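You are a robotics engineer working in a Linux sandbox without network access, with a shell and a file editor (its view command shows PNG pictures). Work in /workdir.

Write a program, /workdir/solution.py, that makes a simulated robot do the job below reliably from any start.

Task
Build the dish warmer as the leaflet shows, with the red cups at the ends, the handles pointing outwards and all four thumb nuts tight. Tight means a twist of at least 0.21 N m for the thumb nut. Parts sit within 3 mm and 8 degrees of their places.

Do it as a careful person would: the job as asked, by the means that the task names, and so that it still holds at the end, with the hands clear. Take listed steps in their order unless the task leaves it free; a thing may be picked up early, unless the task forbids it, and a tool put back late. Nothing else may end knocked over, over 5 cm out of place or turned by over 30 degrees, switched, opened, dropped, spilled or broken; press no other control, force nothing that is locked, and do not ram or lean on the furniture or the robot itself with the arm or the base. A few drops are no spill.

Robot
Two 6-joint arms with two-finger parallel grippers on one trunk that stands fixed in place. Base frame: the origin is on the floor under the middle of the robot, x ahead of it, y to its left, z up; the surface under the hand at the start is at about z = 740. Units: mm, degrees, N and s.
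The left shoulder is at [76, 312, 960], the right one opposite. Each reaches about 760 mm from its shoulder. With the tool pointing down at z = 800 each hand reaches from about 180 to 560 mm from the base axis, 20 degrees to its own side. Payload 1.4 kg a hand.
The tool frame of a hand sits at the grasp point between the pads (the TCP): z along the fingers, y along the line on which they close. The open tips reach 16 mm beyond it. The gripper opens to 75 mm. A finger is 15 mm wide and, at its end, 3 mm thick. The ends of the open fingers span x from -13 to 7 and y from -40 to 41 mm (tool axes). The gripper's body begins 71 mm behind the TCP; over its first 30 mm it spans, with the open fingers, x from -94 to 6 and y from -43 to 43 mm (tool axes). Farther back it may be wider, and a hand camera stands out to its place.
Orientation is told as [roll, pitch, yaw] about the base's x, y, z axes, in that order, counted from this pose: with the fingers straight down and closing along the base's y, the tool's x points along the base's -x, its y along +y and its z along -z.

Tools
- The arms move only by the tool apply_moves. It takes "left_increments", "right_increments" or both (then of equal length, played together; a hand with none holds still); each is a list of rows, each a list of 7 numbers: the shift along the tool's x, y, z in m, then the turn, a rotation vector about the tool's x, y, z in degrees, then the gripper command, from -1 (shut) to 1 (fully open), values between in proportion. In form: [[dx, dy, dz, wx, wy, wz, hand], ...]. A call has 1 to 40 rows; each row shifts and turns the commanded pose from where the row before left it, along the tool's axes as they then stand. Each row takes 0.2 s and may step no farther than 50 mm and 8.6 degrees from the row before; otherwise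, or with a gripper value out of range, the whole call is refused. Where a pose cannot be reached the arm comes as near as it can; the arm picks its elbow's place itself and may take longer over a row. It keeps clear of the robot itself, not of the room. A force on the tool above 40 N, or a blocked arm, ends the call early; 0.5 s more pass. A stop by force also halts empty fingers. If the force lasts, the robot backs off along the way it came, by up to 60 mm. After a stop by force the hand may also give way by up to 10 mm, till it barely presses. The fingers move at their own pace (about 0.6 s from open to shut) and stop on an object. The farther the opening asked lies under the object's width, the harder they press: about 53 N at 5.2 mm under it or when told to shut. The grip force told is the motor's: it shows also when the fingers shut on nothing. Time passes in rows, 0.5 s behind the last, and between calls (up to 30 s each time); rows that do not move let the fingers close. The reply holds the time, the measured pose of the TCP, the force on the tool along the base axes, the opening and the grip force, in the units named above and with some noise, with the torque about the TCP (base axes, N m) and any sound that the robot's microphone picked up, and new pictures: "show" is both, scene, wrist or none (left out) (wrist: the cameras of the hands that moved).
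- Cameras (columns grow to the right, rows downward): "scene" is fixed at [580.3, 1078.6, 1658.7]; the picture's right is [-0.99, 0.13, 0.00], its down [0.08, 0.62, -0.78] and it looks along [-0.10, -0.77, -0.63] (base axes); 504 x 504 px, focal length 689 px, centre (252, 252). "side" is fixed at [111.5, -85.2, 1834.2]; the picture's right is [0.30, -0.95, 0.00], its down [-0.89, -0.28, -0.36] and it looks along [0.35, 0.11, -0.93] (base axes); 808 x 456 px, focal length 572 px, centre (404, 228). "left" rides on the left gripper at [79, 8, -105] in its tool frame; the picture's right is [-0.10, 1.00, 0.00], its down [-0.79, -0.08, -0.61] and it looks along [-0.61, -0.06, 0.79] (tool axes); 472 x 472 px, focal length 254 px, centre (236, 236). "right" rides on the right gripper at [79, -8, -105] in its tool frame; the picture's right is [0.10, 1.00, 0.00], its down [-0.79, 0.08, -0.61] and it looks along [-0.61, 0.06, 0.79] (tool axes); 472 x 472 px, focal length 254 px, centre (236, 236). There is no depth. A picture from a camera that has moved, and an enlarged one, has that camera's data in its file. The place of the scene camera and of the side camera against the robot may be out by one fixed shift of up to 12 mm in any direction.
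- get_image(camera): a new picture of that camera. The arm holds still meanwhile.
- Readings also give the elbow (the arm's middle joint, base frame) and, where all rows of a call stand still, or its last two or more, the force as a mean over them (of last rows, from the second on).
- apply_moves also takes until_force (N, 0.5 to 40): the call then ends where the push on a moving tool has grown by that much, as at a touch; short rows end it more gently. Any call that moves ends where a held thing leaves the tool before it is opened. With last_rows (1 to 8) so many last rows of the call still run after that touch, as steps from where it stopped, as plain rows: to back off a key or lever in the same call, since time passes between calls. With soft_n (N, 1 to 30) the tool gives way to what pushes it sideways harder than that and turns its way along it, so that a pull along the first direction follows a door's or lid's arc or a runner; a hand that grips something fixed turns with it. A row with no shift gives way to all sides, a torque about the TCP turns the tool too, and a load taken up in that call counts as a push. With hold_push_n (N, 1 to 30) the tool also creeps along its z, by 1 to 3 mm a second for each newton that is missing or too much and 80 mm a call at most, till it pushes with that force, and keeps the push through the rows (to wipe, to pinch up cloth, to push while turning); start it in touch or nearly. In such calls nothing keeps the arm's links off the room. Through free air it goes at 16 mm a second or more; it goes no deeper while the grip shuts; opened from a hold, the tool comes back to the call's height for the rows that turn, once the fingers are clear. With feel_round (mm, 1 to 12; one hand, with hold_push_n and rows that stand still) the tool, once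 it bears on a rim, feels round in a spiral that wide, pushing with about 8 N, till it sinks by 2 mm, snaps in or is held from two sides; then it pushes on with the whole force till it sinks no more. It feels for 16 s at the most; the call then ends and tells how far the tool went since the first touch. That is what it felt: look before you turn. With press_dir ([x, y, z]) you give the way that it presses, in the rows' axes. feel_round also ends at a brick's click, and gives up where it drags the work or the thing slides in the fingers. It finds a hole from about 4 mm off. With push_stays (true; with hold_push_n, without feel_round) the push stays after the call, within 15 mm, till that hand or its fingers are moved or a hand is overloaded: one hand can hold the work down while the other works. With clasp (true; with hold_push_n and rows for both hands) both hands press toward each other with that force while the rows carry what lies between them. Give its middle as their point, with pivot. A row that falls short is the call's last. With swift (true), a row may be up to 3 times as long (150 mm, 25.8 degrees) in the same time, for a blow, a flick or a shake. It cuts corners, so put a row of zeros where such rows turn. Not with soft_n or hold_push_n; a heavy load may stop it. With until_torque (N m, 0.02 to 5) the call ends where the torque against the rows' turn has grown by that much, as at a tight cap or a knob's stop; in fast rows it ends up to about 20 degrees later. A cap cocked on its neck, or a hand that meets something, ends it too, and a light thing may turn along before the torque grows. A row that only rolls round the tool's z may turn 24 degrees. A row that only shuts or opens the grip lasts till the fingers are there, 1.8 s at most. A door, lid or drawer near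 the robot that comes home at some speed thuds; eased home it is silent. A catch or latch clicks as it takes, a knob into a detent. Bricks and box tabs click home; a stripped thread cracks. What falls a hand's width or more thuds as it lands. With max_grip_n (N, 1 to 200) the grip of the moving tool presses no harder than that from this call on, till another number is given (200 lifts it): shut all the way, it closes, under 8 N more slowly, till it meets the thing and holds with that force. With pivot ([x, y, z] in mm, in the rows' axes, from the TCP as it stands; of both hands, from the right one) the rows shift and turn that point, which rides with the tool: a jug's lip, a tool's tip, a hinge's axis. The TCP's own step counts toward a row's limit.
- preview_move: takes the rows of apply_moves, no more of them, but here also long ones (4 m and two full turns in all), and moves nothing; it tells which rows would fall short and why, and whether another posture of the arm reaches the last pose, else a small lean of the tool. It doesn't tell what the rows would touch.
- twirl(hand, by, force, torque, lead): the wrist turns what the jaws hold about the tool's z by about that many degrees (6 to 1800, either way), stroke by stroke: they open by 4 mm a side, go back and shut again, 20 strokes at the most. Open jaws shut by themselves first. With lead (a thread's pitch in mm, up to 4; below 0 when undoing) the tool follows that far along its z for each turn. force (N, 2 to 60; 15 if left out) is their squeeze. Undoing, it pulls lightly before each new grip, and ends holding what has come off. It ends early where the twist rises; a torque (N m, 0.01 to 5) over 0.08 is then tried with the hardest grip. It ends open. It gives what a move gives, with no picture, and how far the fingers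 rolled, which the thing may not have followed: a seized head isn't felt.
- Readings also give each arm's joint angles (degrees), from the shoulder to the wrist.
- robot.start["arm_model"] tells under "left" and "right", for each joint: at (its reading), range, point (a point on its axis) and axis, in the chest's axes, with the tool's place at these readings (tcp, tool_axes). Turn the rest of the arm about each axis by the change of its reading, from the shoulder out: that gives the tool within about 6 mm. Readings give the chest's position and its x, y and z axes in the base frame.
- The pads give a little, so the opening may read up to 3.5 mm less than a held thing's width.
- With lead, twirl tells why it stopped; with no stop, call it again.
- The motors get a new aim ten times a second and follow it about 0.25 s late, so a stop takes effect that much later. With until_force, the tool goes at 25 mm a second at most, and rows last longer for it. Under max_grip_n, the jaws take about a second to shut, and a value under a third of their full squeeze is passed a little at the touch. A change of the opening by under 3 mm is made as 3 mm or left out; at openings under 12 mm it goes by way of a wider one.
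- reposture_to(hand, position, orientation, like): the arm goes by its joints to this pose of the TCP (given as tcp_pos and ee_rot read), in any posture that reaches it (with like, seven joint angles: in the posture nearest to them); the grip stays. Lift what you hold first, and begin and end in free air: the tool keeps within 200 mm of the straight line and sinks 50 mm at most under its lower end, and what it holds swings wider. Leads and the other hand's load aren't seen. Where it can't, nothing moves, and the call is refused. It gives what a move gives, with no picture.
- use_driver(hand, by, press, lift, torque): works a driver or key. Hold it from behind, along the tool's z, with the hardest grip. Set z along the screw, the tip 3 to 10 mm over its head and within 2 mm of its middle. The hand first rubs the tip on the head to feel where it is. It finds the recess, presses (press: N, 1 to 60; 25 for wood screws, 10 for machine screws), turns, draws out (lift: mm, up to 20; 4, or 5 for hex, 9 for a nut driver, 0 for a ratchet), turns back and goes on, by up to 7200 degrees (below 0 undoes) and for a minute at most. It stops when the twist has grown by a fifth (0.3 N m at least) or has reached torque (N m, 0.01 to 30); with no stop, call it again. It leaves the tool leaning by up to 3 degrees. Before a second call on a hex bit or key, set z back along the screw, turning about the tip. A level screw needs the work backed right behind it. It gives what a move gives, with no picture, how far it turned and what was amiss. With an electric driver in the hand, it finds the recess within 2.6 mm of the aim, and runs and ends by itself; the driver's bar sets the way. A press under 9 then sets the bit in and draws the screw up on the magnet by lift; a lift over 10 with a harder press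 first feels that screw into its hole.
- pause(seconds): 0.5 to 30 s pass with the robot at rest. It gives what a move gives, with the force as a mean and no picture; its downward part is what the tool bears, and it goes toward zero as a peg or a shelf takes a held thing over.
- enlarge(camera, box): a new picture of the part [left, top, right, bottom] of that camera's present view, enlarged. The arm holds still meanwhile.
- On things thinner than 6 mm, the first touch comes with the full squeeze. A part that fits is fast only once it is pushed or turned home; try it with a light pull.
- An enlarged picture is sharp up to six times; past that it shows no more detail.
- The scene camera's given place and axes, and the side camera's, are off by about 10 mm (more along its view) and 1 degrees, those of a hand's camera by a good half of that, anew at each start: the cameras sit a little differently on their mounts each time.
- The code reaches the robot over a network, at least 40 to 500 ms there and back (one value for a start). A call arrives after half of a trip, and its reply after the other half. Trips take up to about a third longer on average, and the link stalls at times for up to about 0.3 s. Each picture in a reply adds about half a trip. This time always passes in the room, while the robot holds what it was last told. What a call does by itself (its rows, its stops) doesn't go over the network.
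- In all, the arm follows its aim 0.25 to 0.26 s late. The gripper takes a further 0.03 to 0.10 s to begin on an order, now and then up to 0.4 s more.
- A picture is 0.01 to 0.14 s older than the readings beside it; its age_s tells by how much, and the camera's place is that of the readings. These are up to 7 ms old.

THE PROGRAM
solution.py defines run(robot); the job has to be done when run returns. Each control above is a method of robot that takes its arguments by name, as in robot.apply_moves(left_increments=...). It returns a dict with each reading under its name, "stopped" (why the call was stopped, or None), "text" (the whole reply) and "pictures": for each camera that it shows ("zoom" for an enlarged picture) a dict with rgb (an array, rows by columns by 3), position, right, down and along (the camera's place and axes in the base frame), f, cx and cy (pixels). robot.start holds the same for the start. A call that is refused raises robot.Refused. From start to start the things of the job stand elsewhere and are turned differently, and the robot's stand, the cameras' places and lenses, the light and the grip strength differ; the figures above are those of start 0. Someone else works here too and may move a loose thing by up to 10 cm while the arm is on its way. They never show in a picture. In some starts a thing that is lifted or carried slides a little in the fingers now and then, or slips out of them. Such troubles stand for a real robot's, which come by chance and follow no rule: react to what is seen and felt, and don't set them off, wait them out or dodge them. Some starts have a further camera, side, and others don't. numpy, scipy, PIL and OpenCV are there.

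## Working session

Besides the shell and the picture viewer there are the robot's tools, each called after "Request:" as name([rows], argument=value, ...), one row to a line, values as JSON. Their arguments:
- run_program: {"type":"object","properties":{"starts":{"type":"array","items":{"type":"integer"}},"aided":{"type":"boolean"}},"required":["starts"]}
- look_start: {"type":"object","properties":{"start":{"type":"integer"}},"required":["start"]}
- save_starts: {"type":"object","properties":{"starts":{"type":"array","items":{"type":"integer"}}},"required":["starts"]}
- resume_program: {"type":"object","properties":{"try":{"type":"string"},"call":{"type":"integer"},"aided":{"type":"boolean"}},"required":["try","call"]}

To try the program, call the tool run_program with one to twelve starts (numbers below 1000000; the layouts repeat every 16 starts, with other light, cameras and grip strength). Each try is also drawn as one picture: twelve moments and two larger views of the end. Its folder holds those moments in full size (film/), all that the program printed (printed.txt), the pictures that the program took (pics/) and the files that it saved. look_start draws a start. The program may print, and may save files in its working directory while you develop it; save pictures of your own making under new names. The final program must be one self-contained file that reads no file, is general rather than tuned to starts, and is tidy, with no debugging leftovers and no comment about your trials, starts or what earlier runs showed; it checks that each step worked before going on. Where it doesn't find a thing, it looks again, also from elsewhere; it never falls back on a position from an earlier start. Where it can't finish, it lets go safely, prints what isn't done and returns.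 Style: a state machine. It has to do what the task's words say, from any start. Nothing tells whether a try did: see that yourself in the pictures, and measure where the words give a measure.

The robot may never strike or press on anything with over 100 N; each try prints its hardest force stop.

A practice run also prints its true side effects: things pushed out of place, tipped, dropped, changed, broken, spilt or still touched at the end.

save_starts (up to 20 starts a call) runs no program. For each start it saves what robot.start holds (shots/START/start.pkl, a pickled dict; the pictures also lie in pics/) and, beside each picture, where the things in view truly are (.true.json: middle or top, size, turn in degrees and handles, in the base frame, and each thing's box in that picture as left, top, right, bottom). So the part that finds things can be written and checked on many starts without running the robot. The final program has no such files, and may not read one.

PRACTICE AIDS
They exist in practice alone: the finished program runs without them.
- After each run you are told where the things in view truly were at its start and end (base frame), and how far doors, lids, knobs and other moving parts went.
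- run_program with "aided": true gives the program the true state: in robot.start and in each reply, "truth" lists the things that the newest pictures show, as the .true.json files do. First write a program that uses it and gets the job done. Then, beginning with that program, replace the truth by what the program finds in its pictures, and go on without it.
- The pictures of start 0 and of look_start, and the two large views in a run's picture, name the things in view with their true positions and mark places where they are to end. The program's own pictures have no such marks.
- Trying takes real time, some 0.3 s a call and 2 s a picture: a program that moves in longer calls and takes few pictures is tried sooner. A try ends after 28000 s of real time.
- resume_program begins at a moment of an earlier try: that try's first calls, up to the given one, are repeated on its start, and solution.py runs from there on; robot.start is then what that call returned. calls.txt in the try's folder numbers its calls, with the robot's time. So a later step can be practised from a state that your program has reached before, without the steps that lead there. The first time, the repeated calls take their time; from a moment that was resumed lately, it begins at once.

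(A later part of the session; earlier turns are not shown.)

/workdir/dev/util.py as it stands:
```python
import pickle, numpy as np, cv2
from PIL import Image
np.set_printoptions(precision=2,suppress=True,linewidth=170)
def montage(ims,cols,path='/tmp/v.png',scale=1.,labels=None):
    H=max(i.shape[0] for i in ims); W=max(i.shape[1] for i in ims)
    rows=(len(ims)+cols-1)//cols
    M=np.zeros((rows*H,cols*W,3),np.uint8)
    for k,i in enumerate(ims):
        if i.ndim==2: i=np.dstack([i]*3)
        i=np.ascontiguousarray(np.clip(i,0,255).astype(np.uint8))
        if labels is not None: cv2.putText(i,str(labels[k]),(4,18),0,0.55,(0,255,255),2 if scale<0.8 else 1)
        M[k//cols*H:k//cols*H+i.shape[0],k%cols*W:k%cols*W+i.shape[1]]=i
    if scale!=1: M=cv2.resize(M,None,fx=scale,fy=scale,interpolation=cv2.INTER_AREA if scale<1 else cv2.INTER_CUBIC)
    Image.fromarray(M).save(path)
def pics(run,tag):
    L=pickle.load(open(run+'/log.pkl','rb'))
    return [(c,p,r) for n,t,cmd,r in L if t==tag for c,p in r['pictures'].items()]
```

```bash
cd /workdir && cat dev/src/60_plan.py
```

```text
# ---------------------------------------------------------------- choosing grasps

SPARE = 14.0      # by how much the fingers open wider than the thing they go for
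LOOSE = 8.0       # by how much they open to let it go
TOO_RISKY = 0.6


@dataclass
class Grasps:
    """Poses of the tool in the frame of a thing, with their sites, widths and risks of failing."""
    frames: np.ndarray
    sites: np.ndarray
    widths: np.ndarray
    risks: np.ndarray


@lru_cache(maxsize=None)
def grasps_of(kind):
    rows = []
    for (index, site), sign, pitch in itertools.product(
            enumerate(kind.sites), (1,) if kind.round else (1, -1), every(7.5 if site_step(kind) else 15)):
        axis, start = sign * site.axis, X if site.axis[2] else -Z
        turn = rot(pitch * axis) @ np.c_[np.cross(axis, start), axis, start]
        tip = 7.0 if abs(turn[2, 2]) > 0.9 else 4.5
        depths = [d for d in (-2, -0.5, 1, 3, 5, 8, 14, 22) if site.height / 2 - 25 < d < site.height - 4]
        for depth in depths[-5:] if site.height else [None]:
            point, risk = site.point, 0.0
            if depth is not None:
                point = point - np.sign(turn[2, 2]) * (site.height / 2 - depth) * Z
                risk = np.exp(-(depth + tip) / 2.5)
            off_centre = 0 if kind.weight else np.linalg.norm(point) / 1500
            rows.append((pose(point - (16 - tip) * turn[:, 2], turn), index, site.width, risk + off_centre))
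    return Grasps(*map(np.array, zip(*rows)))


def site_step(kind):
    return kind is not BASE


def backed_off(tools):
    """Where the hand waits and looks before it goes down to these poses."""
    return shifted(tools, 22 * Z + 45 * unit(Z - tools[..., :3, 2]))


def stage_risk(arm, tools, openings, solids, scale):
    """The risk of running out of reach or of touching something; scale is the likely error."""
    room = arm.room(arm.joints_for(tools))
    risk = np.where(room > 0, 0.1 * np.exp(-np.maximum(room, 0) / 4), np.inf)
    able = np.isfinite(risk)
    if able.any():
        clear = hand_clearance(tools[able], openings[able], solids, 4 * scale)
        risk[able] += np.where(clear > 0, 0.3 * (np.exp(-np.maximum(clear, 0) / scale) - np.exp(-4)), np.inf)
    return risk


def risks_of(arm, tools, openings, solids, rises, wanted=True):
    """The risk of coming down to each tool pose from these heights, or from backed off."""
    lean = angle(tools[..., :3, 2], -Z)
    risk = np.where(wanted & (lean < 56), 0.04 * (lean / 45) ** 2, np.inf)
    openings = np.broadcast_to(np.minimum(openings, 75), risk.shape)
    for rise in rises:
        live = np.isfinite(risk)
        if live.any():
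            raised = backed_off(tools[live]) if rise is None else shifted(tools[live], rise * Z)
            risk[live] += stage_risk(arm, raised, openings[live], solids, 1.5 if rise == 0 else 2.5)
    return risk


def best_of_alike(risk, tools):
    """For each grasp its least risk over the like poses of the thing, and the tool's pose for it."""
    return risk.min(0), tools[risk.argmin(0), np.arange(risk.shape[1])]


def pick_risks(arm, thing, solids, wanted=True):
    grasps = grasps_of(thing.kind)
    tools = thing.kind.alike(thing.frame)[:, None] @ grasps.frames
    if not thing.kind.round:
        solids = np.concatenate([solids, thing.solids])
    risk = risks_of(arm, tools, grasps.widths + SPARE, solids, (0, 9, 24, None), wanted)
    return best_of_alike(risk + grasps.risks, tools)


def put_risks(arm, kind, frame, entry, solids, wanted=True):
    grasps = grasps_of(kind)
    tools = kind.alike(frame)[:, None] @ grasps.frames
    rises = sorted({0, 9, max(9, entry / 2), entry + 25})
    return best_of_alike(risks_of(arm, tools, grasps.widths + LOOSE, solids, rises, wanted), tools)


def seat_risks(arm, seat, base, solids):
    """A nut has to be held from straight above, since the hand goes on to turn it."""
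    wanted = grasps_of(NUT).frames[:, 2, 2] < -0.999 if seat.kind is NUT else True
    frame = shifted(base.frame @ seat.frame, seat.drop * Z)
    return put_risks(arm, seat.kind, frame, seat.entry - seat.drop, solids, wanted)


@dataclass
class Plan:
    """One hand takes a thing and puts it in its seat, or down where it is better to take."""
    risk: float
    arm: Arm
    thing: Thing
    width: float
    pick: np.ndarray
    put: np.ndarray
    direct: bool = True


def join(arm, thing, picks, puts, more=0.0):
    risk = picks[0] + puts[0]
    k = risk.argmin()
    return Plan(risk[k] + more, arm, thing, grasps_of(thing.kind).widths[k], picks[1][k], puts[1][k])


def free_spots(kind, solids, near):
    """Some places on the bare table to set a thing down, the handiest first."""
    spots = np.array([(x, y, TABLE) for x in range(240, 481, 15) for y in range(-390, 391, 15)], float)
    size = np.hypot(*np.ptp(kind.shape.skin, axis=0)[:2]) / 2 if kind is HANDLE else 28
    room = clearance(spots + 4 * Z, size, solids, 60, -np.inf)
    cost = np.where(room > 12, np.linalg.norm(spots - near, axis=1) - 3 * room, np.inf)
    chosen = []
    while np.isfinite(cost.min()) and len(chosen) < 5:
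        chosen.append(spots[cost.argmin()])
        cost[np.linalg.norm(spots - chosen[-1], axis=1) < 70] = np.inf
    return chosen


def plan_part(arms, things, seat, base, solids_without):
    """The safest way to get one of the things into the seat or, failing that, closer to it."""
    puts = {arm: seat_risks(arm, seat, base, solids_without(None)) for arm in arms}
    picks = {(arm, thing): pick_risks(arm, thing, solids_without(thing)) for arm in arms for thing in things}
    best = min((join(arm, thing, pick, puts[arm], 0.7 - thing.merit if thing.merit < 0.7 else 0)
                for (arm, thing), pick in picks.items()), key=lambda plan: plan.risk)
    if best.risk < 0.35:
        return best
    kind, goal = seat.kind, place(base.frame, seat.frame[:3, 3] * [1, 1, 0])
    for tilt, _ in kind.rests[:1] if kind is NUT else kind.rests:
        rest = next(replace(kind, rests=[(tilt, [0])]).resting())
        headings = [0] if kind.round and not tilt else every(45)
        for spot, turn in itertools.product(free_spots(kind, solids_without(None), goal), headings):
            staged = Thing(kind, shifted(spin(turn) @ rest, spot - TABLE * Z))
            later = min(join(arm, staged, pick_risks(arm, staged, solids_without(None), np.isfinite(
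                puts[arm][0])), puts[arm]).risk for arm in arms)
            for arm in arms if later + 0.15 < best.risk else ():
                wanted = np.any([np.isfinite(picks[arm, thing][0]) for thing in things], 0)
                down = put_risks(arm, kind, staged.frame, 0, solids_without(None), wanted)
                plans = [replace(join(arm, thing, picks[arm, thing], down, later / 2 + 0.15), direct=False)
                         for thing in things]
                best = min([best] + plans, key=lambda plan: plan.risk)
            if best.risk < 0.45:
                return best
    return best


def underside(thing):
    """Points all over the bottom of the box round a thing, in its frame."""
    low, high = thing.kind.shape.skin.min(0), thing.kind.shape.skin.max(0)
    return np.array([(x, y, low[2]) for x in np.linspace(low[0], high[0], 23)
                     for y in np.linspace(low[1], high[1], 9)])


def between(start, end, count):
    return nudged(start, np.outer(np.linspace(0, 1, count), gap(start, end)))


def plan_pair(arms, thing, route, solids):
    """The least risk with which both hands carry a thing along a route, and their grasps."""
    grasps, risks = grasps_of(thing.kind), []
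    for arm in arms:
        risk = risks_of(arm, thing.frame @ grasps.frames, grasps.widths + SPARE,
                        np.concatenate([solids, thing.solids]), (0, 9, 24, None)) + grasps.risks
        later = risks_of(arm, route[:, None] @ grasps.frames, grasps.widths + LOOSE, solids, (0,),
                         np.isfinite(risk))
        last = risks_of(arm, route[-1] @ grasps.frames, grasps.widths + LOOSE, solids, (45,),
                        np.isfinite(risk))
        risks.append(risk + later.max(0) + last / 2)
    best = np.inf, None
    for sites in itertools.permutations(range(len(thing.kind.sites)), 2):
        a, b = (thing.kind.sites[k].point[:2] for k in sites)
        if np.linalg.norm(a - b) > 200:
            lopsided = abs(a[0] * b[1] - a[1] * b[0]) / np.linalg.norm(a - b) * thing.kind.weight / 1000
            chosen = [np.where(grasps.sites == k, risk, np.inf) for k, risk in zip(sites, risks)]
            risk = sum(r.min() for r in chosen) + 3 * lopsided
            if risk < best[0]:
                frames = [grasps.frames[r.argmin()] for r in chosen]
                if hands_apart(route @ frames[0], route @ frames[1]):
                    best = risk, dict(zip(arms, frames))
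    return best


def hands_apart(left, right):
    """Whether the hands keep clear of each other and the arms stay uncrossed."""
    balls = hand_balls()[:24]
    apart = np.linalg.norm(place(left, balls[:, :3])[:, None] - place(right, balls[:, :3])[:, :, None], axis=-1)
    return (apart - balls[:, 3] - balls[:, 3:4]).min() > 30 and (left - right)[:, 1, 3].min() > 0


def plan_shift(arms, thing, goals, solids):
    """A route on which both hands take a thing to one of the goals, or part of the way there."""
    points, best = underside(thing), (np.inf, None, None)

    def room(frames):
        return clearance(place(frames, points), 0, solids, 40, -np.inf).min(-1)

    goals, costs = map(np.array, zip(*goals))
    costs = costs + 0.5 * np.exp(-room(shifted(goals, 4 * Z)) / 10)
    sides = np.sign(np.array([gap(thing.frame, goal)[5] for goal in goals]))
    for share in (1, 0.6, 0.35):
        for goal in [goals[np.where(sides == side, costs, np.inf).argmin()] for side in set(sides)]:
            goal = nudged(thing.frame, share * gap(thing.frame, goal))
            for height in (8, 40, 75):
                route = shifted(between(thing.frame, goal, 9), height * Z)
                needed = min(8, room(route[:1])[0] - 1)
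                if room(shifted(route, -4 * Z)).min() > needed - 4 and room(shifted(goal[None], 4 * Z)) > 4:
                    route = np.concatenate([route, goal[None]])
                    risk, holds = plan_pair(arms, thing, route, solids)
                    best = min(best, (risk + height / 400, holds, route), key=lambda plan: plan[0])
                    break
        if best[0] < 2 * TOO_RISKY:
            break
    return best
```

```bash
cd /workdir && cat dev/src/70_job.py
```

```text
# ---------------------------------------------------------------- the job

class State(Enum):
    CALIBRATE = auto()
    SURVEY = auto()
    CHOOSE = auto()
    SHIFT = auto()
    PICK = auto()
    LIFT_GRID = auto()
    SET_DOWN = auto()
    FIT = auto()
    TIGHTEN = auto()
    CHECK = auto()
    RECOVER = auto()
    GIVE_UP = auto()
    DONE = auto()


# The robot's own trunk and the leaflet at the far edge of the table.
WALLS = np.array([hull(corners((-200, -400, 0), (125, 400, 1400))),
                  hull(corners((750, -330, 0), (900, 330, 1000)))])

# Poses of the left hand as x, y, height, yaw and forward tilt; the right hand mirrors them.
PARK = (260, 430, 250, 10, 0)
LOOKOUTS = [(340, 170, 290, -40, 12), (300, 120, 280, -75, 0), (380, 280, 280, 0, 15)]
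SURVEYS = [(400, 240, 270, 8, 24), (390, 440, 250, -12, 16), (300, 330, 270, 0, -3),
           (440, 150, 230, 35, 20), (440, 500, 220, -40, 20), (290, 130, 260, -25, 0),
           (270, 450, 250, 15, -10), (480, 330, 200, 0, 20)]
TILES = ((0, 0, 256, 256), (216, 0, 472, 256))

ROUGH = spread(5, 3, 3, 3)         # between what was seen from afar and what is seen close by
MOVED = spread(25, 5, 8, 25)
CREEP = spread(0.4, 0.4, 0.15, 0.15)
SLIP = spread(0.15, 0.15, 0.5, 0.5)
SLID = spread(4, 4, 8, 8)


def over(arm, x, y, height, yaw, tilt):
    return pose([x, y * arm.side, TABLE + height], rot(yaw * arm.side * Z) @ rot(-tilt * Y) @ DOWN)


def levelled(thing):
    """The pose of a thing with a slight lean, which only the errors of sight give it, taken out."""
    axis = thing.frame[:3, 2]
    for wanted in (Z, -Z, unit(axis * [1, 1, 0])):
        if angle(axis, wanted) < (6 if thing.kind.round else 2.5):
            return pose(thing.frame[:3, 3], rot(swing(axis, wanted)) @ thing.frame[:3, :3])
    return thing.frame


class Job:
    def __init__(self, robot):
        self.rig = Rig(robot)
        self.arms = list(self.rig.arms.values())
        self.base, self.loose = None, []
        self.todo, self.filled = seats(), []
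        self.bases = {}    # the base as each hand's camera sees it from where it is
        self.plan, self.setbacks = None, 0

    # ---- what stands where

    def seated(self, base=None):
        return [Thing(seat.kind, (base or self.base).frame @ seat.frame) for seat in self.filled]

    def solids(self, without=None):
        things = [thing for thing in [self.base, *self.loose] if thing and thing is not without]
        riders = self.seated() if without is not self.base else []
        return np.concatenate([solids_of(things + riders), WALLS])

    def settle(self, thing):
        """Sets a thing that was seen a little over or under its support down on it."""
        thing.frame = levelled(thing)
        boards = solids_of(other for other in self.loose if other.kind in BOARDS and other is not thing)
        flat = min(angle(thing.frame[:3, 2], Z) % 90, -angle(thing.frame[:3, 2], Z) % 90) < 0.1
        middle = np.r_[thing.skin.mean(0)[:2], TABLE + 4][None]
        floor = TABLE + (8 if flat and clearance(middle, 0, boards, 1, -np.inf)[0] < 0 else 0)
        height = thing.skin[:, 2].min() - floor
        if abs(height) < 9:
            thing.frame = shifted(thing.frame, -height * Z)

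    # ---- going places

    def go(self, arm, joints):
        self.rig.follow({arm: free_path(arm, joints, self.solids())})

    def park(self, arm):
        joints = arm.joints_for(over(arm, *PARK))
        if abs(joints - arm.joints).max() > 8:
            self.go(arm, joints)

    def travel(self, arm, tool):
        for other in self.arms:
            if other is not arm:
                self.park(other)
        self.go(arm, arm.joints_for(tool))

    # ---- calibration

    def calibrate(self):
        calibration = Calibration(self.arms)
        for arm in self.arms:
            self.rig.anchor(arm)
            self.go(arm, arm.joints_for(over(arm, *PARK)))
            for opening in (49, 30):
                self.rig.jaws({arm: opening})
                view = self.rig.look(arm, box=(116, 170, 356, 410))
                view.camera, view.screens = arm.given_mount, NOTHING
                fitted = best_fit(view, finger_outline(arm.opening), np.eye(4), spread(7, 7, 0.6, 0.6), searches=4)
                log('fingers', fitted.support, fitted.frame[:3, 3])  #dev
                if fitted.support > 0.6:
                    calibration.add_fingers(arm, fitted)
            arm.jaws = 0
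        calibration.solve()
        for arm in self.arms:
            self.find_base(arm, calibration)
            postures = viewpoints(arm, self.base.frame[:3, 3], (260, 400), (45, 85), 170)
            for joints in varied(postures, 7, [arm.joints]):
                self.go(arm, joints)
                self.sight_base(arm, self.rig.look(arm, self.base.skin, 10), calibration)
            if len(calibration.sightings[arm]) < 5:
                raise Setback("the base could not be made out")
        log('base', self.base.frame[:3, 3], heading(self.base.frame), 'rms', float(np.sqrt(np.mean(calibration.residuals(np.concatenate([arm.errors for arm in self.arms] + calibration.places)) ** 2))), *[arm.errors for arm in self.arms])  #dev
        return State.SURVEY

    def find_base(self, arm, calibration):
        for lookout in LOOKOUTS:
            self.travel(arm, over(arm, *lookout))
            view = self.rig.look(arm)
            guesses = scan(view, BASE)[:4]
            guesses += [guess @ pose((0, 24, 0)) @ spin(180) for guess in guesses[:2]]
            fits = [best_fit(view, BASE.shape, guess, spread(10, 12, 3, 3)) for guess in guesses]
            fitted = max(fits, key=lambda fitted: fitted.merit, default=None)
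            log('find base', [(round(f.support, 2), round(f.seen, 2)) for f in fits], fitted and shot(view, BASE, fitted.frame))  #dev
            if fitted and fitted.support > 0.6 and fitted.seen > 0.5:
                if not calibration.places:
                    calibration.add_place(fitted.frame)
                calibration.add_sighting(arm, view, fitted)
                self.base = Thing(BASE, calibration.solve(), SLACK)
                return
        raise Setback("the base was not found")

    def sight_base(self, arm, view, calibration):
        for size in (1, 2, 3):
            doubt = about(view.eye, self.base.frame, spread(5, 5, 1.2, 1.2) * size ** 2)
            fitted = best_fit(view, BASE.shape, self.base.frame, doubt, searches=3)
            log('  sight', size, 'sup %.2f seen %.2f' % (fitted.support, fitted.seen), gap(self.base.frame, fitted.frame))  #dev
            if fitted.support > 0.62:
                calibration.add_sighting(arm, view, fitted)
                self.base.frame = calibration.solve()
                return

    # ---- finding the parts

    def missing(self, kind):
        """How many things of a kind are neither seated nor surely known to lie somewhere."""
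        return kind.count - sum(seat.kind is kind for seat in self.filled) - sum(
            thing.kind is kind and thing.merit > 0.63 for thing in self.loose)

    def survey(self):
        views = []
        for round_, lookouts in enumerate((SURVEYS[:3], SURVEYS[3:6], SURVEYS[6:])):
            for arm in self.arms[::1 if round_ % 2 else -1]:
                arm.jaws = 0
                for lookout in lookouts:
                    self.travel(arm, over(arm, *lookout))
                    views += [self.rig.look(arm, box=box) for box in TILES]
                    shot(views[-2], tag='survey'); shot(views[-1], tag='survey')  #dev
            kinds = [kind for kind in PARTS + BOARDS if self.missing(kind)]
            self.loose = [thing for thing in self.loose if thing.kind not in kinds or thing.merit > 0.63]
            found = identify(views, kinds, [self.base, *self.seated(), *self.loose])
            self.loose += found
            for thing in sorted(found, key=lambda thing: thing.kind not in BOARDS):
                self.settle(thing)
                log('  found', thing.kind.name, thing.merit, thing.frame[:3, 3].round(), 'tilt %.0f head %.0f' % (angle(thing.frame[:3, 2], Z), heading(thing.frame)))  #dev
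            if not any(self.missing(kind) for kind in PARTS):
                break
        return State.CHOOSE

    # ---- what to do next

    def choose(self):
        if not self.todo:
            return State.DONE
        if len(self.filled) >= DEV.get('stop', 99): return State.DONE  #dev
        x, y = self.base.frame[:2, 3]
        if not (250 < x < 375 and abs(y) < 60 and abs(abs(heading(self.base.frame)) - 90) < 15):
            return State.SHIFT
        seat = self.todo[0]
        things = [thing for thing in self.loose if thing.kind is seat.kind]
        if not things:
            raise Setback(f"no {seat.kind.name} is in sight")
        if seat.kind is GRID:
            return State.LIFT_GRID
        self.plan = plan_part(self.arms, things, seat, self.base, self.solids)
        log('  plan', seat.kind.name, self.plan.arm.hand, self.plan.risk, 'direct' if self.plan.direct else 'relay', self.plan.thing.frame[:3, 3], 'lean %.0f/%.0f' % (angle(self.plan.pick[:3, 2], -Z), angle(self.plan.put[:3, 2], -Z)), 'put', self.plan.put[:3, 3])  #dev
        if not np.isfinite(self.plan.risk):
            raise Setback(f"the {seat.kind.name} cannot be reached")
        return State.PICK

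    # ---- taking things

    def inspect(self, arm, thing, tool):
        """The thing as the hand's camera sees it, from where it waits to go down to the tool pose."""
        seen = replace(thing, doubt=ROUGH * (0.3 if thing.kind.weight else 1))
        view = self.rig.look(arm, thing.skin if thing.kind.round else tool[None, :3, 3],
                             30 if thing.kind.round else 130)
        if not seen.track(view, self.solids(thing), CREEP, MOVED):
            if thing in self.loose:
                self.loose.remove(thing)
            raise Setback(f"the {thing.kind.name} is not where it was")
        seen.frame = levelled(seen)
        step = gap(tool, seen.frame @ inv(thing.frame) @ tool)
        if np.linalg.norm(step[:3]) > 14 or np.linalg.norm(step[3:]) > 12:
            thing.frame, thing.merit = seen.frame, seen.merit
            self.settle(thing)
            raise Setback(f"the {thing.kind.name} has moved")
        return seen

    def take(self, thing, tools, width):
        """Brings the open hands down round a thing and shuts them on it."""
        seen, grasps = {}, {arm: inv(thing.frame) @ tool for arm, tool in tools.items()}
        for arm, tool in tools.items():
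            arm.jaws = min(width + SPARE, 75)
            if len(tools) == 1:
                self.travel(arm, backed_off(tool))
            else:
                self.go(arm, arm.joints_for(backed_off(tool)))
        for arm, tool in tools.items():
            seen[arm] = self.inspect(arm, thing, tool)
        tools = {arm: seen[arm].frame @ grasps[arm] for arm in tools}
        self.rig.glide({arm: [shifted(tool, 22 * Z), shifted(tool, 10 * Z)] for arm, tool in tools.items()})
        for _ in range(3):
            self.rig.glide({arm: [tool] for arm, tool in tools.items()}, 6, free=False)
            miss = max(np.linalg.norm(gap(arm.tool, tool)[:3]) for arm, tool in tools.items())
            if miss < 2.2:
                break
        if miss > 5:
            raise Setback(f"the fingers do not get down round the {thing.kind.name}")
        self.rig.jaws(dict.fromkeys(tools, 0))
        log('    gripped', [arm.opening for arm in tools], width)  #dev
        if any(not -5 < arm.opening - width < 3 for arm in tools):
            raise Setback(f"the fingers have missed the {thing.kind.name}")
        for arm in tools:
            arm.load = replace(seen[arm], doubt=spread(2, 1.5, 3, 3) if len(tools) == 1 else spread(2, 1.5, 1, 1))
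            arm.burden = thing.kind.weight / len(tools)
        if thing in self.loose:
            self.loose.remove(thing)

    def holders(self):
        return [arm for arm in self.arms if arm.load]

    def carry(self, route, pace=14.0, free=False):
        """Takes the held thing through these poses."""
        self.rig.glide({arm: route @ inv(arm.load.frame) @ arm.tool for arm in self.holders()}, pace, free)

    def let_go(self, rise):
        """Opens the hands that hold something and takes them up and away."""
        arms = self.holders()
        for arm in arms:
            arm.load, arm.burden = None, 0.0
        self.rig.jaws({arm: min(arm.opening + LOOSE + 2, 75) for arm in arms}, relax=True)
        self.rig.glide({arm: [shifted(arm.tool, 10 * Z), shifted(arm.tool, rise * Z)] for arm in arms})

    def pick(self):
        plan = self.plan
        self.take(plan.thing, {plan.arm: plan.pick}, plan.width)
        self.rig.glide({plan.arm: [shifted(plan.arm.tool, 22 * Z), backed_off(plan.arm.tool)]})
        return State.FIT if plan.direct else State.SET_DOWN

    def see_load(self, arm, view):
        if not arm.load.track(view, self.solids(), SLIP, SLID):
            raise Setback(f"the {arm.load.kind.name} cannot be made out in the hand")
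        log('    in hand', *(lambda g: (g[:3, 3], g[:3, 2]))(inv(arm.tool) @ arm.load.frame))  #dev

    def set_down(self):
        arm, thing = self.plan.arm, self.plan.thing
        goal = self.plan.put @ inv(self.plan.pick) @ thing.frame
        self.travel(arm, shifted(self.plan.put, 25 * Z))
        self.see_load(arm, self.rig.look(arm, arm.load.skin, 15))
        goal = thing.kind.nearest(goal, arm.load.frame)
        self.carry(shifted(goal, np.outer([8, -3], Z)), 5)
        thing.frame = arm.load.frame
        self.settle(thing)
        self.loose.append(thing)
        self.let_go(45)
        return State.CHOOSE

    # ---- moving the base and the grid with both hands

    def haul(self, thing, goals):
        risk, grasps, route = plan_shift(self.arms, thing, goals, self.solids(thing))
        if not np.isfinite(risk):
            raise Setback(f"the {thing.kind.name} cannot be moved")
        log('  haul', risk, route[-1][:3, 3], heading(route[-1]), 'height', route[0][2, 3] - thing.frame[2, 3])  #dev
        self.take(thing, {arm: thing.frame @ grasp for arm, grasp in grasps.items()}, thing.kind.sites[0].width)
        motions = route @ inv(thing.frame)
        starts = {arm: arm.tool for arm in self.arms}
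        for part in (motions[:1], motions[:1], motions[1:-1], shifted(motions[-1:], -3 * Z)):
            self.rig.glide({arm: part @ starts[arm] for arm in self.arms}, 8, free=False)
            log('    weight', *[(arm.command - arm.joints, arm.sag(arm.joints)) for arm in self.arms])  #dev
        thing.frame = route[-1]
        if thing is not self.base:
            self.loose.append(thing)
        self.let_go(60)
        arm = self.arms[0]
        seen = replace(thing, doubt=ROUGH)
        if seen.track(self.rig.look(arm), self.solids(thing), CREEP, MOVED):
            thing.frame = seen.frame
            self.settle(thing)

    def shift(self):
        self.haul(self.base, [(shifted(spin(turn), [x, y, TABLE]), abs(x - 320) / 400 + abs(y) / 300)
                              for turn in (-90, 90) for x in range(270, 351, 10) for y in range(-40, 41, 10)])
        return State.CHOOSE

    def lift_grid(self):
        seat, grid = self.todo[0], next(thing for thing in self.loose if thing.kind is GRID)
        goal = GRID.nearest(self.base.frame @ seat.frame, grid.frame)
        hover = shifted(goal, (seat.entry + 25) * Z)
        route = between(shifted(grid.frame, 30 * Z), hover, 6)
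        route[1:, 2, 3] = np.minimum(route[0, 2, 3] + 45 * np.arange(1, 6), hover[2, 3])
        risk, grasps = plan_pair(self.arms, grid, np.concatenate([route, goal[None]]), self.solids(grid))
        log('  grid risk', risk)  #dev
        if risk > 2 * TOO_RISKY:
            self.haul(grid, [(shifted(spin(90), [x, y, TABLE + 6]), abs(x - 520) / 400 + abs(y) / 300)
                             for x in range(470, 581, 10) for y in range(-60, 61, 10)])
            return State.CHOOSE
        self.take(grid, {arm: grid.frame @ grasp for arm, grasp in grasps.items()}, GRID.sites[0].width)
        motions = route @ inv(grid.frame)
        self.rig.glide({arm: motions @ arm.tool for arm in self.arms}, 20, free=False)
        return State.FIT

    # ---- fitting a part into its seat

    def see_base(self, arm, view, drift):
        base = self.bases[arm]
        held = [other.load for other in self.holders()][:1] if not arm.load else [arm.load]
        screens = solids_of(self.seated(base) + self.loose + held)
        if not base.track(view, screens, drift, spread(10, 3, 1, 4)):
            raise Setback("the base is not where it was")

    def aim(self, arm, height):
        """The tool's pose that holds the part this high over its seat."""
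        seat = self.todo[0]
        goal = self.bases[arm].frame @ shifted(seat.frame, height * Z)
        return seat.kind.nearest(goal, arm.load.frame) @ inv(arm.load.frame) @ arm.tool

    def offset(self, arm):
        """From its seat to the underside of the part where the hand holds it."""
        point = np.r_[arm.tool[:2, 3], arm.load.skin[:, 2].min()]
        return (point - place(self.aim(arm, 0) @ inv(arm.tool), point)) @ self.bases[arm].frame[:3, :3]

    def measure(self, arm):
        spot = np.array([arm.tool[:3, 3], arm.tool[:3, 3] - [0, 0, 25]])
        view = self.rig.look(arm, spot, 42 if arm.load.kind.round else 75)
        self.see_load(arm, view)
        self.see_base(arm, view, CREEP)
        log('    offset', self.offset(arm), 'tilt', float(angle(arm.load.frame[:3, 2], self.bases[arm].frame[:3, 2])))  #dev

    def fit_part(self):
        seat, arms = self.todo[0], self.holders()
        if len(arms) == 1:
            self.travel(arms[0], shifted(self.plan.put, (seat.entry - seat.drop + 25) * Z))
        for arm in arms:
            self.bases[arm] = replace(self.base, doubt=spread(3, 2, 0.6, 0.8))
            self.see_base(arm, self.rig.look(arm), CREEP)
            self.measure(arm)
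        depth = min(seat.entry, 6) if seat.kind is not NUT else 2
        for _ in range(6):
            self.rig.glide({arm: [self.aim(arm, seat.entry + 4)] for arm in arms}, 8)
            for arm in arms:
                self.measure(arm)
            if max(np.linalg.norm(self.offset(arm)[:2]) for arm in arms) > 2.5:
                continue
            heights = [seat.entry + 1.5, seat.entry - 7]
            self.rig.glide({arm: [self.aim(arm, h) for h in heights] for arm in arms}, 3, free=False)
            log('    pressed', *[self.offset(arm) for arm in arms])  #dev
            if any(self.offset(arm)[2] > seat.entry - depth / 2 for arm in arms):
                ring = disc(1.8, 0, 8)
                self.rig.glide({arm: shifted(self.aim(arm, heights[1]), np.vstack([ring, ring[:1], 0 * Z]))
                                for arm in arms}, 20, free=False)
                log('    wiggled', *[self.offset(arm) for arm in arms])  #dev
            for arm in arms:
                self.measure(arm)
            if all(self.offset(arm)[2] < seat.entry - depth / 2 for arm in arms):
                break
        else:
            raise Setback(f"the {seat.kind.name} does not go into its seat")
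        if seat.kind is NUT:
            return State.TIGHTEN
        if seat.entry - 7 > seat.drop:
            self.rig.glide({arm: [self.aim(arm, seat.drop)] for arm in arms}, 9, free=False)
            log('    down', *[self.offset(arm) for arm in arms])  #dev
        self.plan = replace(self.plan, arm=arms[0])
        self.let_go(max(seat.entry, 20) + 20)
        return State.CHECK

    def tighten(self):
        return State.GIVE_UP

    def check(self):
        seat, arm = self.todo[0], self.plan.arm
        part = Thing(seat.kind, self.bases[arm].frame @ seat.frame, spread(1.5, 2, 2, 1))
        view = self.rig.look(arm, part.skin, 35)
        self.filled.append(seat)
        self.see_base(arm, view, CREEP * 4)
        self.filled.pop()
        base = self.bases[arm]
        part.frame = base.frame @ seat.frame
        found = part.track(view, solids_of([base] + self.seated(base)), CREEP, SLID)
        step = gap(part.frame, seat.kind.nearest(base.frame @ seat.frame, part.frame))
        log('  checked', seat.kind.name, found, -step)  #dev
        self.base.frame = levelled(base)
        self.settle(self.base)
        if found and np.linalg.norm(step[:2]) < 2.5 and (abs(step[2]) < 2.5 or seat.kind is LIGHT) and np.linalg.norm(step[3:]) < 6:
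            self.filled.append(self.todo.pop(0))
            return State.CHOOSE
        if found:
            self.loose.append(part)
        raise Setback(f"the {seat.kind.name} does not sit right")

    # ---- when something goes wrong

    def recover(self):
        return State.GIVE_UP

    def give_up(self):
        return State.DONE


def run(robot):
    job, state = Job(robot), State.CALIBRATE  #final
    job, state = resumed(robot)  #dev
    steps = {
        State.CALIBRATE: job.calibrate, State.SURVEY: job.survey, State.CHOOSE: job.choose,
        State.SHIFT: job.shift, State.PICK: job.pick, State.LIFT_GRID: job.lift_grid,
        State.SET_DOWN: job.set_down, State.FIT: job.fit_part, State.TIGHTEN: job.tighten,
        State.CHECK: job.check, State.RECOVER: job.recover, State.GIVE_UP: job.give_up,
    }
    while state is not State.DONE:
        checkpoint(job, state)  #dev
        try:
            state = steps[state]()
        except (Setback, robot.Refused) as setback:
            log('SETBACK', setback)  #dev
            state = State.RECOVER
        except Exception:  #dev
            import traceback; log('CRASH', traceback.format_exc()); return  #dev
```

```bash
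cd /workdir && cat dev/devlog.py dev/show.py dev/ed.py dev/load.py dev/data.py; ls dev runs; cat dev/resume.txt; cat runs/013*/text.txt | head -60
```

```text
# ---- dev only: logging, pictures, checkpoints
import pickle, time, sys, os, types
np.set_printoptions(precision=2, suppress=True, linewidth=250)
LOG = open('log.txt', 'w', buffering=1); SHOTS = open('shots.pkl', 'wb'); TEXT = open('text.txt', 'w', buffering=1); DEV = dict(calls=0, shots=0, time=0)
def log(*a): print(*['%.2f' % x if isinstance(x, float) else x for x in a], file=LOG)
def keep(view, **k):
    return dict(rgb=cv2.imencode('.png', view.rgb)[1], f=view.f, cx=view.centre[0] + .5, cy=view.centre[1] + .5, camera=view.camera, screens=view.screens, **k)
def shot(view, kind=None, frame=None, screens=NOTHING, tag=''):
    pickle.dump(keep(view, kind=kind and kind.name, frame=frame, more=screens.astype(np.float32), tag=tag, call=DEV['calls']), SHOTS); SHOTS.flush(); DEV['shots'] += 1
    return '#%d' % (DEV['shots'] - 1)
def called(rig, name, arguments, reply):
    DEV['calls'] += 1; DEV['time'] = reply.get('time', DEV['time'])
    if 'left_tcp_pos' in reply: rig.last = {k: v for k, v in reply.items() if k not in ('pictures', 'truth')}
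    rest = [l for l in reply['text'].split('\n') if not l.startswith(('left_', 'right_', 'chest', 'time'))]
    if name not in ('enlarge', 'get_image'): TEXT.write('%d %s %s\n' % (DEV['calls'], name, rest))
    if name == 'twirl' or reply.get('stopped'): log('    !!', name, reply.get('stopped'), '|', ' '.join(l for l in reply['text'].split('\n') if not l.startswith(('left_', 'right_', 'chest', 'time')))[:400])
    for k in reply:
        if 'sound' in k or 'heard' in k: log('    !! sound', k, reply[k])
ALLKINDS = lambda: [BASE] + PARTS + BOARDS
class P(pickle.Pickler):
    def persistent_id(self, o):
        if isinstance(o, Kind): return 'K%d' % ALLKINDS().index(o)
        if isinstance(o, type) and globals().get(o.__name__) is o and o.__module__ == __name__: return 'C' + o.__name__
        if o is DEV.get('robot'): return 'R'
        if isinstance(o, State): return 'S' + o.name
    def reducer_override(self, o):
        if not isinstance(o, type) and type(o).__module__ == __name__ and hasattr(o, '__dict__') and not callable(o):
            return object.__new__, (type(o),), {k: v for k, v in o.__dict__.items() if k not in ('views',)}
        return NotImplemented
class U(pickle.Unpickler):
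    def persistent_load(self, p):
        return ALLKINDS()[int(p[1:])] if p[0] == 'K' else globals()[p[1:]] if p[0] == 'C' else State[p[1:]] if p[0] == 'S' else DEV['robot']
def checkpoint(job, state):
    DEV['robot'] = job.rig.robot
    log('==', state.name, 'call', DEV['calls'], 't', DEV['time'], 'cpu', time.process_time())
    if state.name in ('CHOOSE', 'FIT', 'TIGHTEN', 'SURVEY'):
        with open('state%04d.pkl' % DEV['calls'], 'wb') as f: P(f).dump((job, state, DEV['calls']))
def resumed(robot):
    DEV['robot'] = robot
    if robot.start.get('time', 0) > 0.5:
        job, state, DEV['calls'] = U(open(open('/workdir/dev/resume.txt').read().strip(), 'rb')).load()
        fresh = seats(); job.todo = fresh[len(fresh) - len(job.todo):]; job.filled = fresh[:len(job.filled)]
        return job, state
    return Job(robot), State.CALIBRATE
"""show.py RUN n n n [scale] : overlays of logged shots"""
exec(open('/workdir/dev/data.py').read())
import sys,glob
def shots(run):
    f=open(glob.glob('/workdir/runs/%s*/shots.pkl'%run)[0],'rb'); out=[]
    try:
        while True: out.append(pickle.load(f))
    except EOFError: return out
KINDS={k.name:k for k in [BASE]+PARTS}
if __name__=='__main__' and len(sys.argv)>2:
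    S=shots(sys.argv[1]); ims=[]; ns=[int(a) for a in sys.argv[2:] if '.' not in a]; sc=[float(a) for a in sys.argv[2:] if '.' in a] or [1.]
    for n in ns:
        s=S[n]; V=mkview(s); ims.append(overlay(V,[(KINDS[s['kind']].shape,s['frame'])] if s['kind'] else [],screens=s['more']))
    montage(ims,min(len(ims),3 if sc[0]>.8 else 4),labels=ns,scale=sc[0])
def sub(f,a,b,n=1):
    f='/workdir/dev/src/'+f if '/' not in f else f
    s=open(f).read(); assert a in s,(f,a[:80]); assert n==0 or s.count(a)==n,(f,a[:80],s.count(a)); open(f,'w').write(s.replace(a,b))
def cut(f,a,b,new):
    """replace from marker a up to (not including) marker b"""
    f='/workdir/dev/src/'+f if '/' not in f else f
    s=open(f).read(); assert s.count(a)==1,(f,a,s.count(a)); i=s.index(a); j=s.index(b,i+len(a)) if b else len(s); open(f,'w').write(s[:i]+new+s[j:])
"""exec the source parts into the caller's namespace (dev only)"""
import glob,os
os.environ.setdefault('OMP_NUM_THREADS','1')
def log(*a): pass
def shot(*a,**k): return ''
for _f in sorted(glob.glob('/workdir/dev/src/*.py')): exec(compile(open(_f).read(),_f,'exec'))
exec(open('/workdir/dev/util.py').read())
import time
def cam_of(p): return pose(p['position'],Rotation.from_matrix(np.array([p['right'],p['down'],p['along']]).T).as_matrix())
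def overlay(view,items,im=None,s=1,col=(255,0,255),screens=NOTHING):
    if im is None: im=cv2.resize(view.rgb,None,fx=s,fy=s,interpolation=cv2.INTER_CUBIC)
    for shape,frame in items:
        t=Trace(view,shape,frame,screens)
        for p in t.pixels: cv2.circle(im,(int((p[0]+.5)*s*8-4),int((p[1]+.5)*s*8-4)),7,col,-1,cv2.LINE_AA,3)
    return im
exec(open('/workdir/dev/load.py').read())
def mkview(v): return View(dict(rgb=cv2.imdecode(v['rgb'],1),f=v['f'],cx=v['cx'],cy=v['cy']),v['camera'],v['screens'])
def loadrun(path):
    o=pickle.load(open(path+'/out.pkl','rb'))
    for v in o['views']: v['view']=mkview(v)
    b=[t for t in o['truth'] if t['name']=='warmer base'][0]
    tb=shifted(spin(b['yaw']),[b['centre'][0],b['centre'][1],TABLE])
    import re
    l=[x for x in open(path+'/log.txt') if x.startswith('base ')][0]
    n=[float(x) for x in re.findall(r'-?\d+\.\d*',l)[:4]]
    mb=shifted(spin(n[3]),n[:3]); o['base']=mb; o['align']=mb@inv(tb)
    for t in o['truth']: t['at']=place(o['align'],t['centre'])
    return o
RUNS=['runs/010_start%d'%s for s in range(17,29) if s!=24]
dev:
build.sh
data.py
devlog.py
dims.py
ed.py
exp_head.py
fing.py
fing2.py
geo.py
kin0.py
kinds.py
lib0.py
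load.py
resume.txt
show.py
src
t_find.py
t_plan.py
util.py
x1.py
x2.py

runs:
002_start0
003_start0
003_start17
003_start34
003_start51
004_start0
004_start12
004_start3
004_start9
005_start0
005_start3
006_start0
006_start3
007_start3
008_start3
009_start3
010_start17
010_start18
010_start19
010_start20
010_start21
010_start22
010_start23
010_start24
010_start25
010_start26
010_start27
010_start28
011_start17
011_start21
012_start21
013_start21
/workdir/runs/012_start21/state0064.pkl
65 apply_moves ["left joints allow a turn about the tool's z of: [200.0, -40.0]"]
66 apply_moves ["right joints allow a turn about the tool's z of: [130.0, -100.0]"]
69 apply_moves ["left joints allow a turn about the tool's z of: [200.0, -40.0]", "right joints allow a turn about the tool's z of: [130.0, -110.0]"]
70 apply_moves ["left joints allow a turn about the tool's z of: [200.0, -40.0]", "right joints allow a turn about the tool's z of: [130.0, -100.0]"]
71 apply_moves ["left joints allow a turn about the tool's z of: [200.0, -40.0]", "right joints allow a turn about the tool's z of: [130.0, -100.0]"]
72 apply_moves ["left joints allow a turn about the tool's z of: [200.0, -40.0]", "right joints allow a turn about the tool's z of: [130.0, -100.0]"]
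73 apply_moves ["left joints allow a turn about the tool's z of: [200.0, -40.0]", "right joints allow a turn about the tool's z of: [130.0, -100.0]"]
74 apply_moves ["left joints allow a turn about the tool's z of: [200.0, -40.0]", "right joints allow a turn about the tool's z of: [130.0, -100.0]"]
75 apply_moves ["left joints allow a turn about the tool's z of: [200.0, -40.0]", "right joints allow a turn about the tool's z of: [130.0, -100.0]"]
76 apply_moves ["left joints allow a turn about the tool's z of: [120.0, -120.0]", "right joints allow a turn about the tool's z of: [50.0, -190.0]"]
77 apply_moves ["right hand out of reach, approached as far as the arm can: row 8 (row 8: the arm would meet the robot's body; short by 12.0 mm and 2.0 degrees)", "left joints allow a turn about the tool's z of: [110.0, -130.0]", "right joints allow a turn about the tool's z of: [20.0, 0.0]"]
78 apply_moves ["right hand out of reach, approached as far as the arm can: row 1 (row 1: the arm would meet the robot's body; short by 17.0 mm and 4.0 degrees)", "left joints allow a turn about the tool's z of: [110.0, -130.0]", "right joints allow a turn about the tool's z of: [20.0, 0.0]"]
79 apply_moves ["left joints allow a turn about the tool's z of: [110.0, -130.0]", "right joints allow a turn about the tool's z of: [30.0, -220.0]"]
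80 apply_moves ["left joints allow a turn about the tool's z of: [110.0, -130.0]", "right joints allow a turn about the tool's z of: [30.0, -220.0]"]
81 apply_moves ["left joints allow a turn about the tool's z of: [110.0, -130.0]", "right joints allow a turn about the tool's z of: [40.0, -210.0]"]
```

View /workdir/start0/pics/000_scene.png

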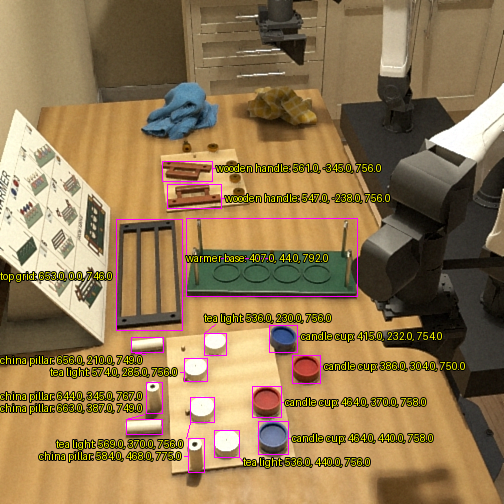

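```bash
cd /workdir && cut -c1-230 runs/013*/log.txt | head -70; ls runs/013*
```

```text
== CHOOSE call 64 t 0 cpu 0.42
== SHIFT call 64 t 0 cpu 0.42
  haul 0.18 [320.   0. 740.] -90.00 height 8.00
    left 7 free miss [ 1.38  1.19 -0.98 -0.38 -0.03 -0.18] lead [ 0.55  0.93  0.47 -0.37 -0.53  1.22] F [0.9, 0.7, 3.1] w 22.00
    right 15 free miss [-2.21  3.36  1.02  0.11  0.02  0.13] lead [-0.15  1.26 -1.25 -0.75 -0.89  0.55] F [-10.8, -5.7, -1.3] w 22.00
    track base sup 0.82 seen 0.87 [-2.03 -1.39 -1.53 -0.12  0.06 -0.12] #0
    track base sup 0.79 seen 0.37 [ 1.25 -0.85 -0.85 -0.04  0.06 -0.16] #1
    left 5 free miss [ 3.   -0.2   0.56  0.01 -0.16  0.16] lead [ 0.32  0.69  1.23 -0.85  0.68  0.68] F [1.3, 2.0, 2.9] w 22.00
    right 5 free miss [ 0.17  1.15  6.94  0.14 -0.51 -0.07] lead [ 0.04  1.85  0.5  -0.94  0.71  0.71] F [1.0, 0.6, 3.2] w 22.00
    left 3 touch miss [ 0.33 -0.08  1.27 -0.27 -0.16  0.05] lead [ 0.36  1.1   0.92 -0.75 -0.61 -0.05] F [0.5, 0.6, 3.5] w 22.00
    right 3 touch miss [-1.31  0.66 -1.69 -0.09  0.24  0.08] lead [-0.05  1.6   0.56 -0.97 -0.8  -0.01] F [-1.5, -0.5, 2.0] w 22.00
    left 1 touch miss [ 3.73 -1.03  1.87 -0.2  -0.66 -0.03] lead [ 0.32  0.87 -0.61  0.2   0.6  -0.  ] F [-5.3, 3.5, 0.1] w 22.00
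    right 1 touch miss [-1.11  0.76 -0.38 -0.07  0.12  0.11] lead [-0.05 -0.72 -0.31 -0.15 -0.03  0.04] F [1.6, 1.0, -0.3] w 22.00
    left 1 touch miss [-1.87  1.45  0.63  0.22  0.47  0.14] lead [ 0.09  0.1   1.    0.31 -0.78  0.64] F [2.0, -1.2, 0.9] w 22.00
    right 1 touch miss [-1.11  1.06 -0.79 -0.07  0.12  0.11] lead [-0.08  0.43 -0.27 -0.97 -0.05  0.02] F [-1.9, -1.5, 0.9] w 22.00
    gripped [7.4, 7.8] 8
    left 2 touch miss [-0.03  1.46 -6.04  0.28  0.14  0.1 ] lead [ 0.13 -3.03 -2.65  2.25 -1.89 -0.13] F [-2.0, 0.1, -14.8] w 7.40
    right 2 touch miss [-0.6   0.15 -4.51 -0.31  0.11  0.16] lead [-0.02 -4.38 -3.22 -0.38 -0.9   0.27] F [-2.1, -1.1, -11.1] w 7.80
    weight (array([ 0.13, -3.03, -2.65,  2.25, -1.89, -0.13]), array([ 0.  , -1.46, -1.  ,  0.29, -1.64, -0.07])) (array([-0.02, -4.38, -3.22, -0.38, -0.9 ,  0.27]), array([ 0.  , -3.2 , -2.01, -1.39, -0.76,  0.02]))
    left 1 touch miss [-0.75  0.75 -5.77  0.29  0.28 -0.11] lead [ 0.24 -3.07 -2.54  2.05 -2.58 -0.08] F [-1.2, 1.4, -13.8] w 7.40
    right 1 touch miss [-1.   -0.15 -4.61 -0.28  0.29  0.1 ] lead [ 0.   -4.35 -2.36 -0.51 -1.62  0.87] F [1.7, 0.2, -11.4] w 7.80
    weight (array([ 0.24, -3.07, -2.54,  2.05, -2.58, -0.08]), array([ 0.  , -1.46, -1.  ,  0.29, -1.65, -0.08])) (array([ 0.  , -4.35, -2.36, -0.51, -1.62,  0.87]), array([ 0.  , -3.2 , -2.  , -1.38, -0.77,  0.03]))
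    left 48 touch miss [ 1.67  1.31 -5.43 -0.69 -0.71  2.96] lead [ 0.99 -0.78 -3.34  3.68  0.54 -3.07] F [-7.4, 4.1, -12.6] w 7.80
    right 48 touch miss [12.43 -0.45 -5.89  1.19  2.46  2.58] lead [ 3.86  0.79 -2.99  7.24  4.7   9.66] F [2.2, -9.6, -7.1] w 7.80
    weight (array([ 0.99, -0.78, -3.34,  3.68,  0.54, -3.07]), array([ 0.  , -1.67, -0.94,  0.54,  0.22,  0.03])) (array([ 3.86,  0.79, -2.99,  7.24,  4.7 ,  9.66]), array([ 0.  , -1.29, -1.04,  0.03,  2.96, -0.01]))
    left 2 touch miss [ 2.97  0.9   5.53 -0.8  -1.    2.86] lead [ 0.99  0.27 -2.19  0.94  1.25 -2.96] F [-1.5, 2.2, -9.3] w 7.80
    right 2 touch miss [11.92 -0.54  5.1   1.2   2.46  2.38] lead [ 3.8   2.48 -0.1   4.22  6.27  9.31] F [2.2, -10.0, -6.2] w 7.80
    weight (array([ 0.99,  0.27, -2.19,  0.94,  1.25, -2.96]), array([-0.  , -1.68, -0.95,  0.53,  0.23,  0.03])) (array([ 3.8 ,  2.48, -0.1 ,  4.22,  6.27,  9.31]), array([ 0.  , -1.28, -1.03,  0.04,  2.96, -0.01]))
    left 5 free miss [-3.4   4.72  3.07 -0.02  0.19  3.6 ] lead [ 0.82  0.26 -1.95  0.58 -0.01 -2.88] F [-1.1, -0.1, -3.8] w 17.70
    right 5 free miss [20.27 11.8  16.96  1.19 -0.56  3.54] lead [ 1.95 -0.84  3.01  2.5   0.74  6.29] F [-0.6, -0.2, -2.8] w 17.70
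    track base sup 0.82 seen 0.93 [10.67  1.9  -0.01 -0.03 -0.06  2.53] #2
== CHOOSE call 82 t 158.00 cpu 1.08
  plan red cup left 0.01 direct [529.3  297.16 758.  ] lean 0/0 put [338.66  92.33 778.4 ]
== PICK call 82 t 158.00 cpu 1.39
calls.txt
film
film.png
log.txt
pics
printed.txt
shots.pkl
solution.py
state0064.pkl
state0082.pkl
text.txt
```

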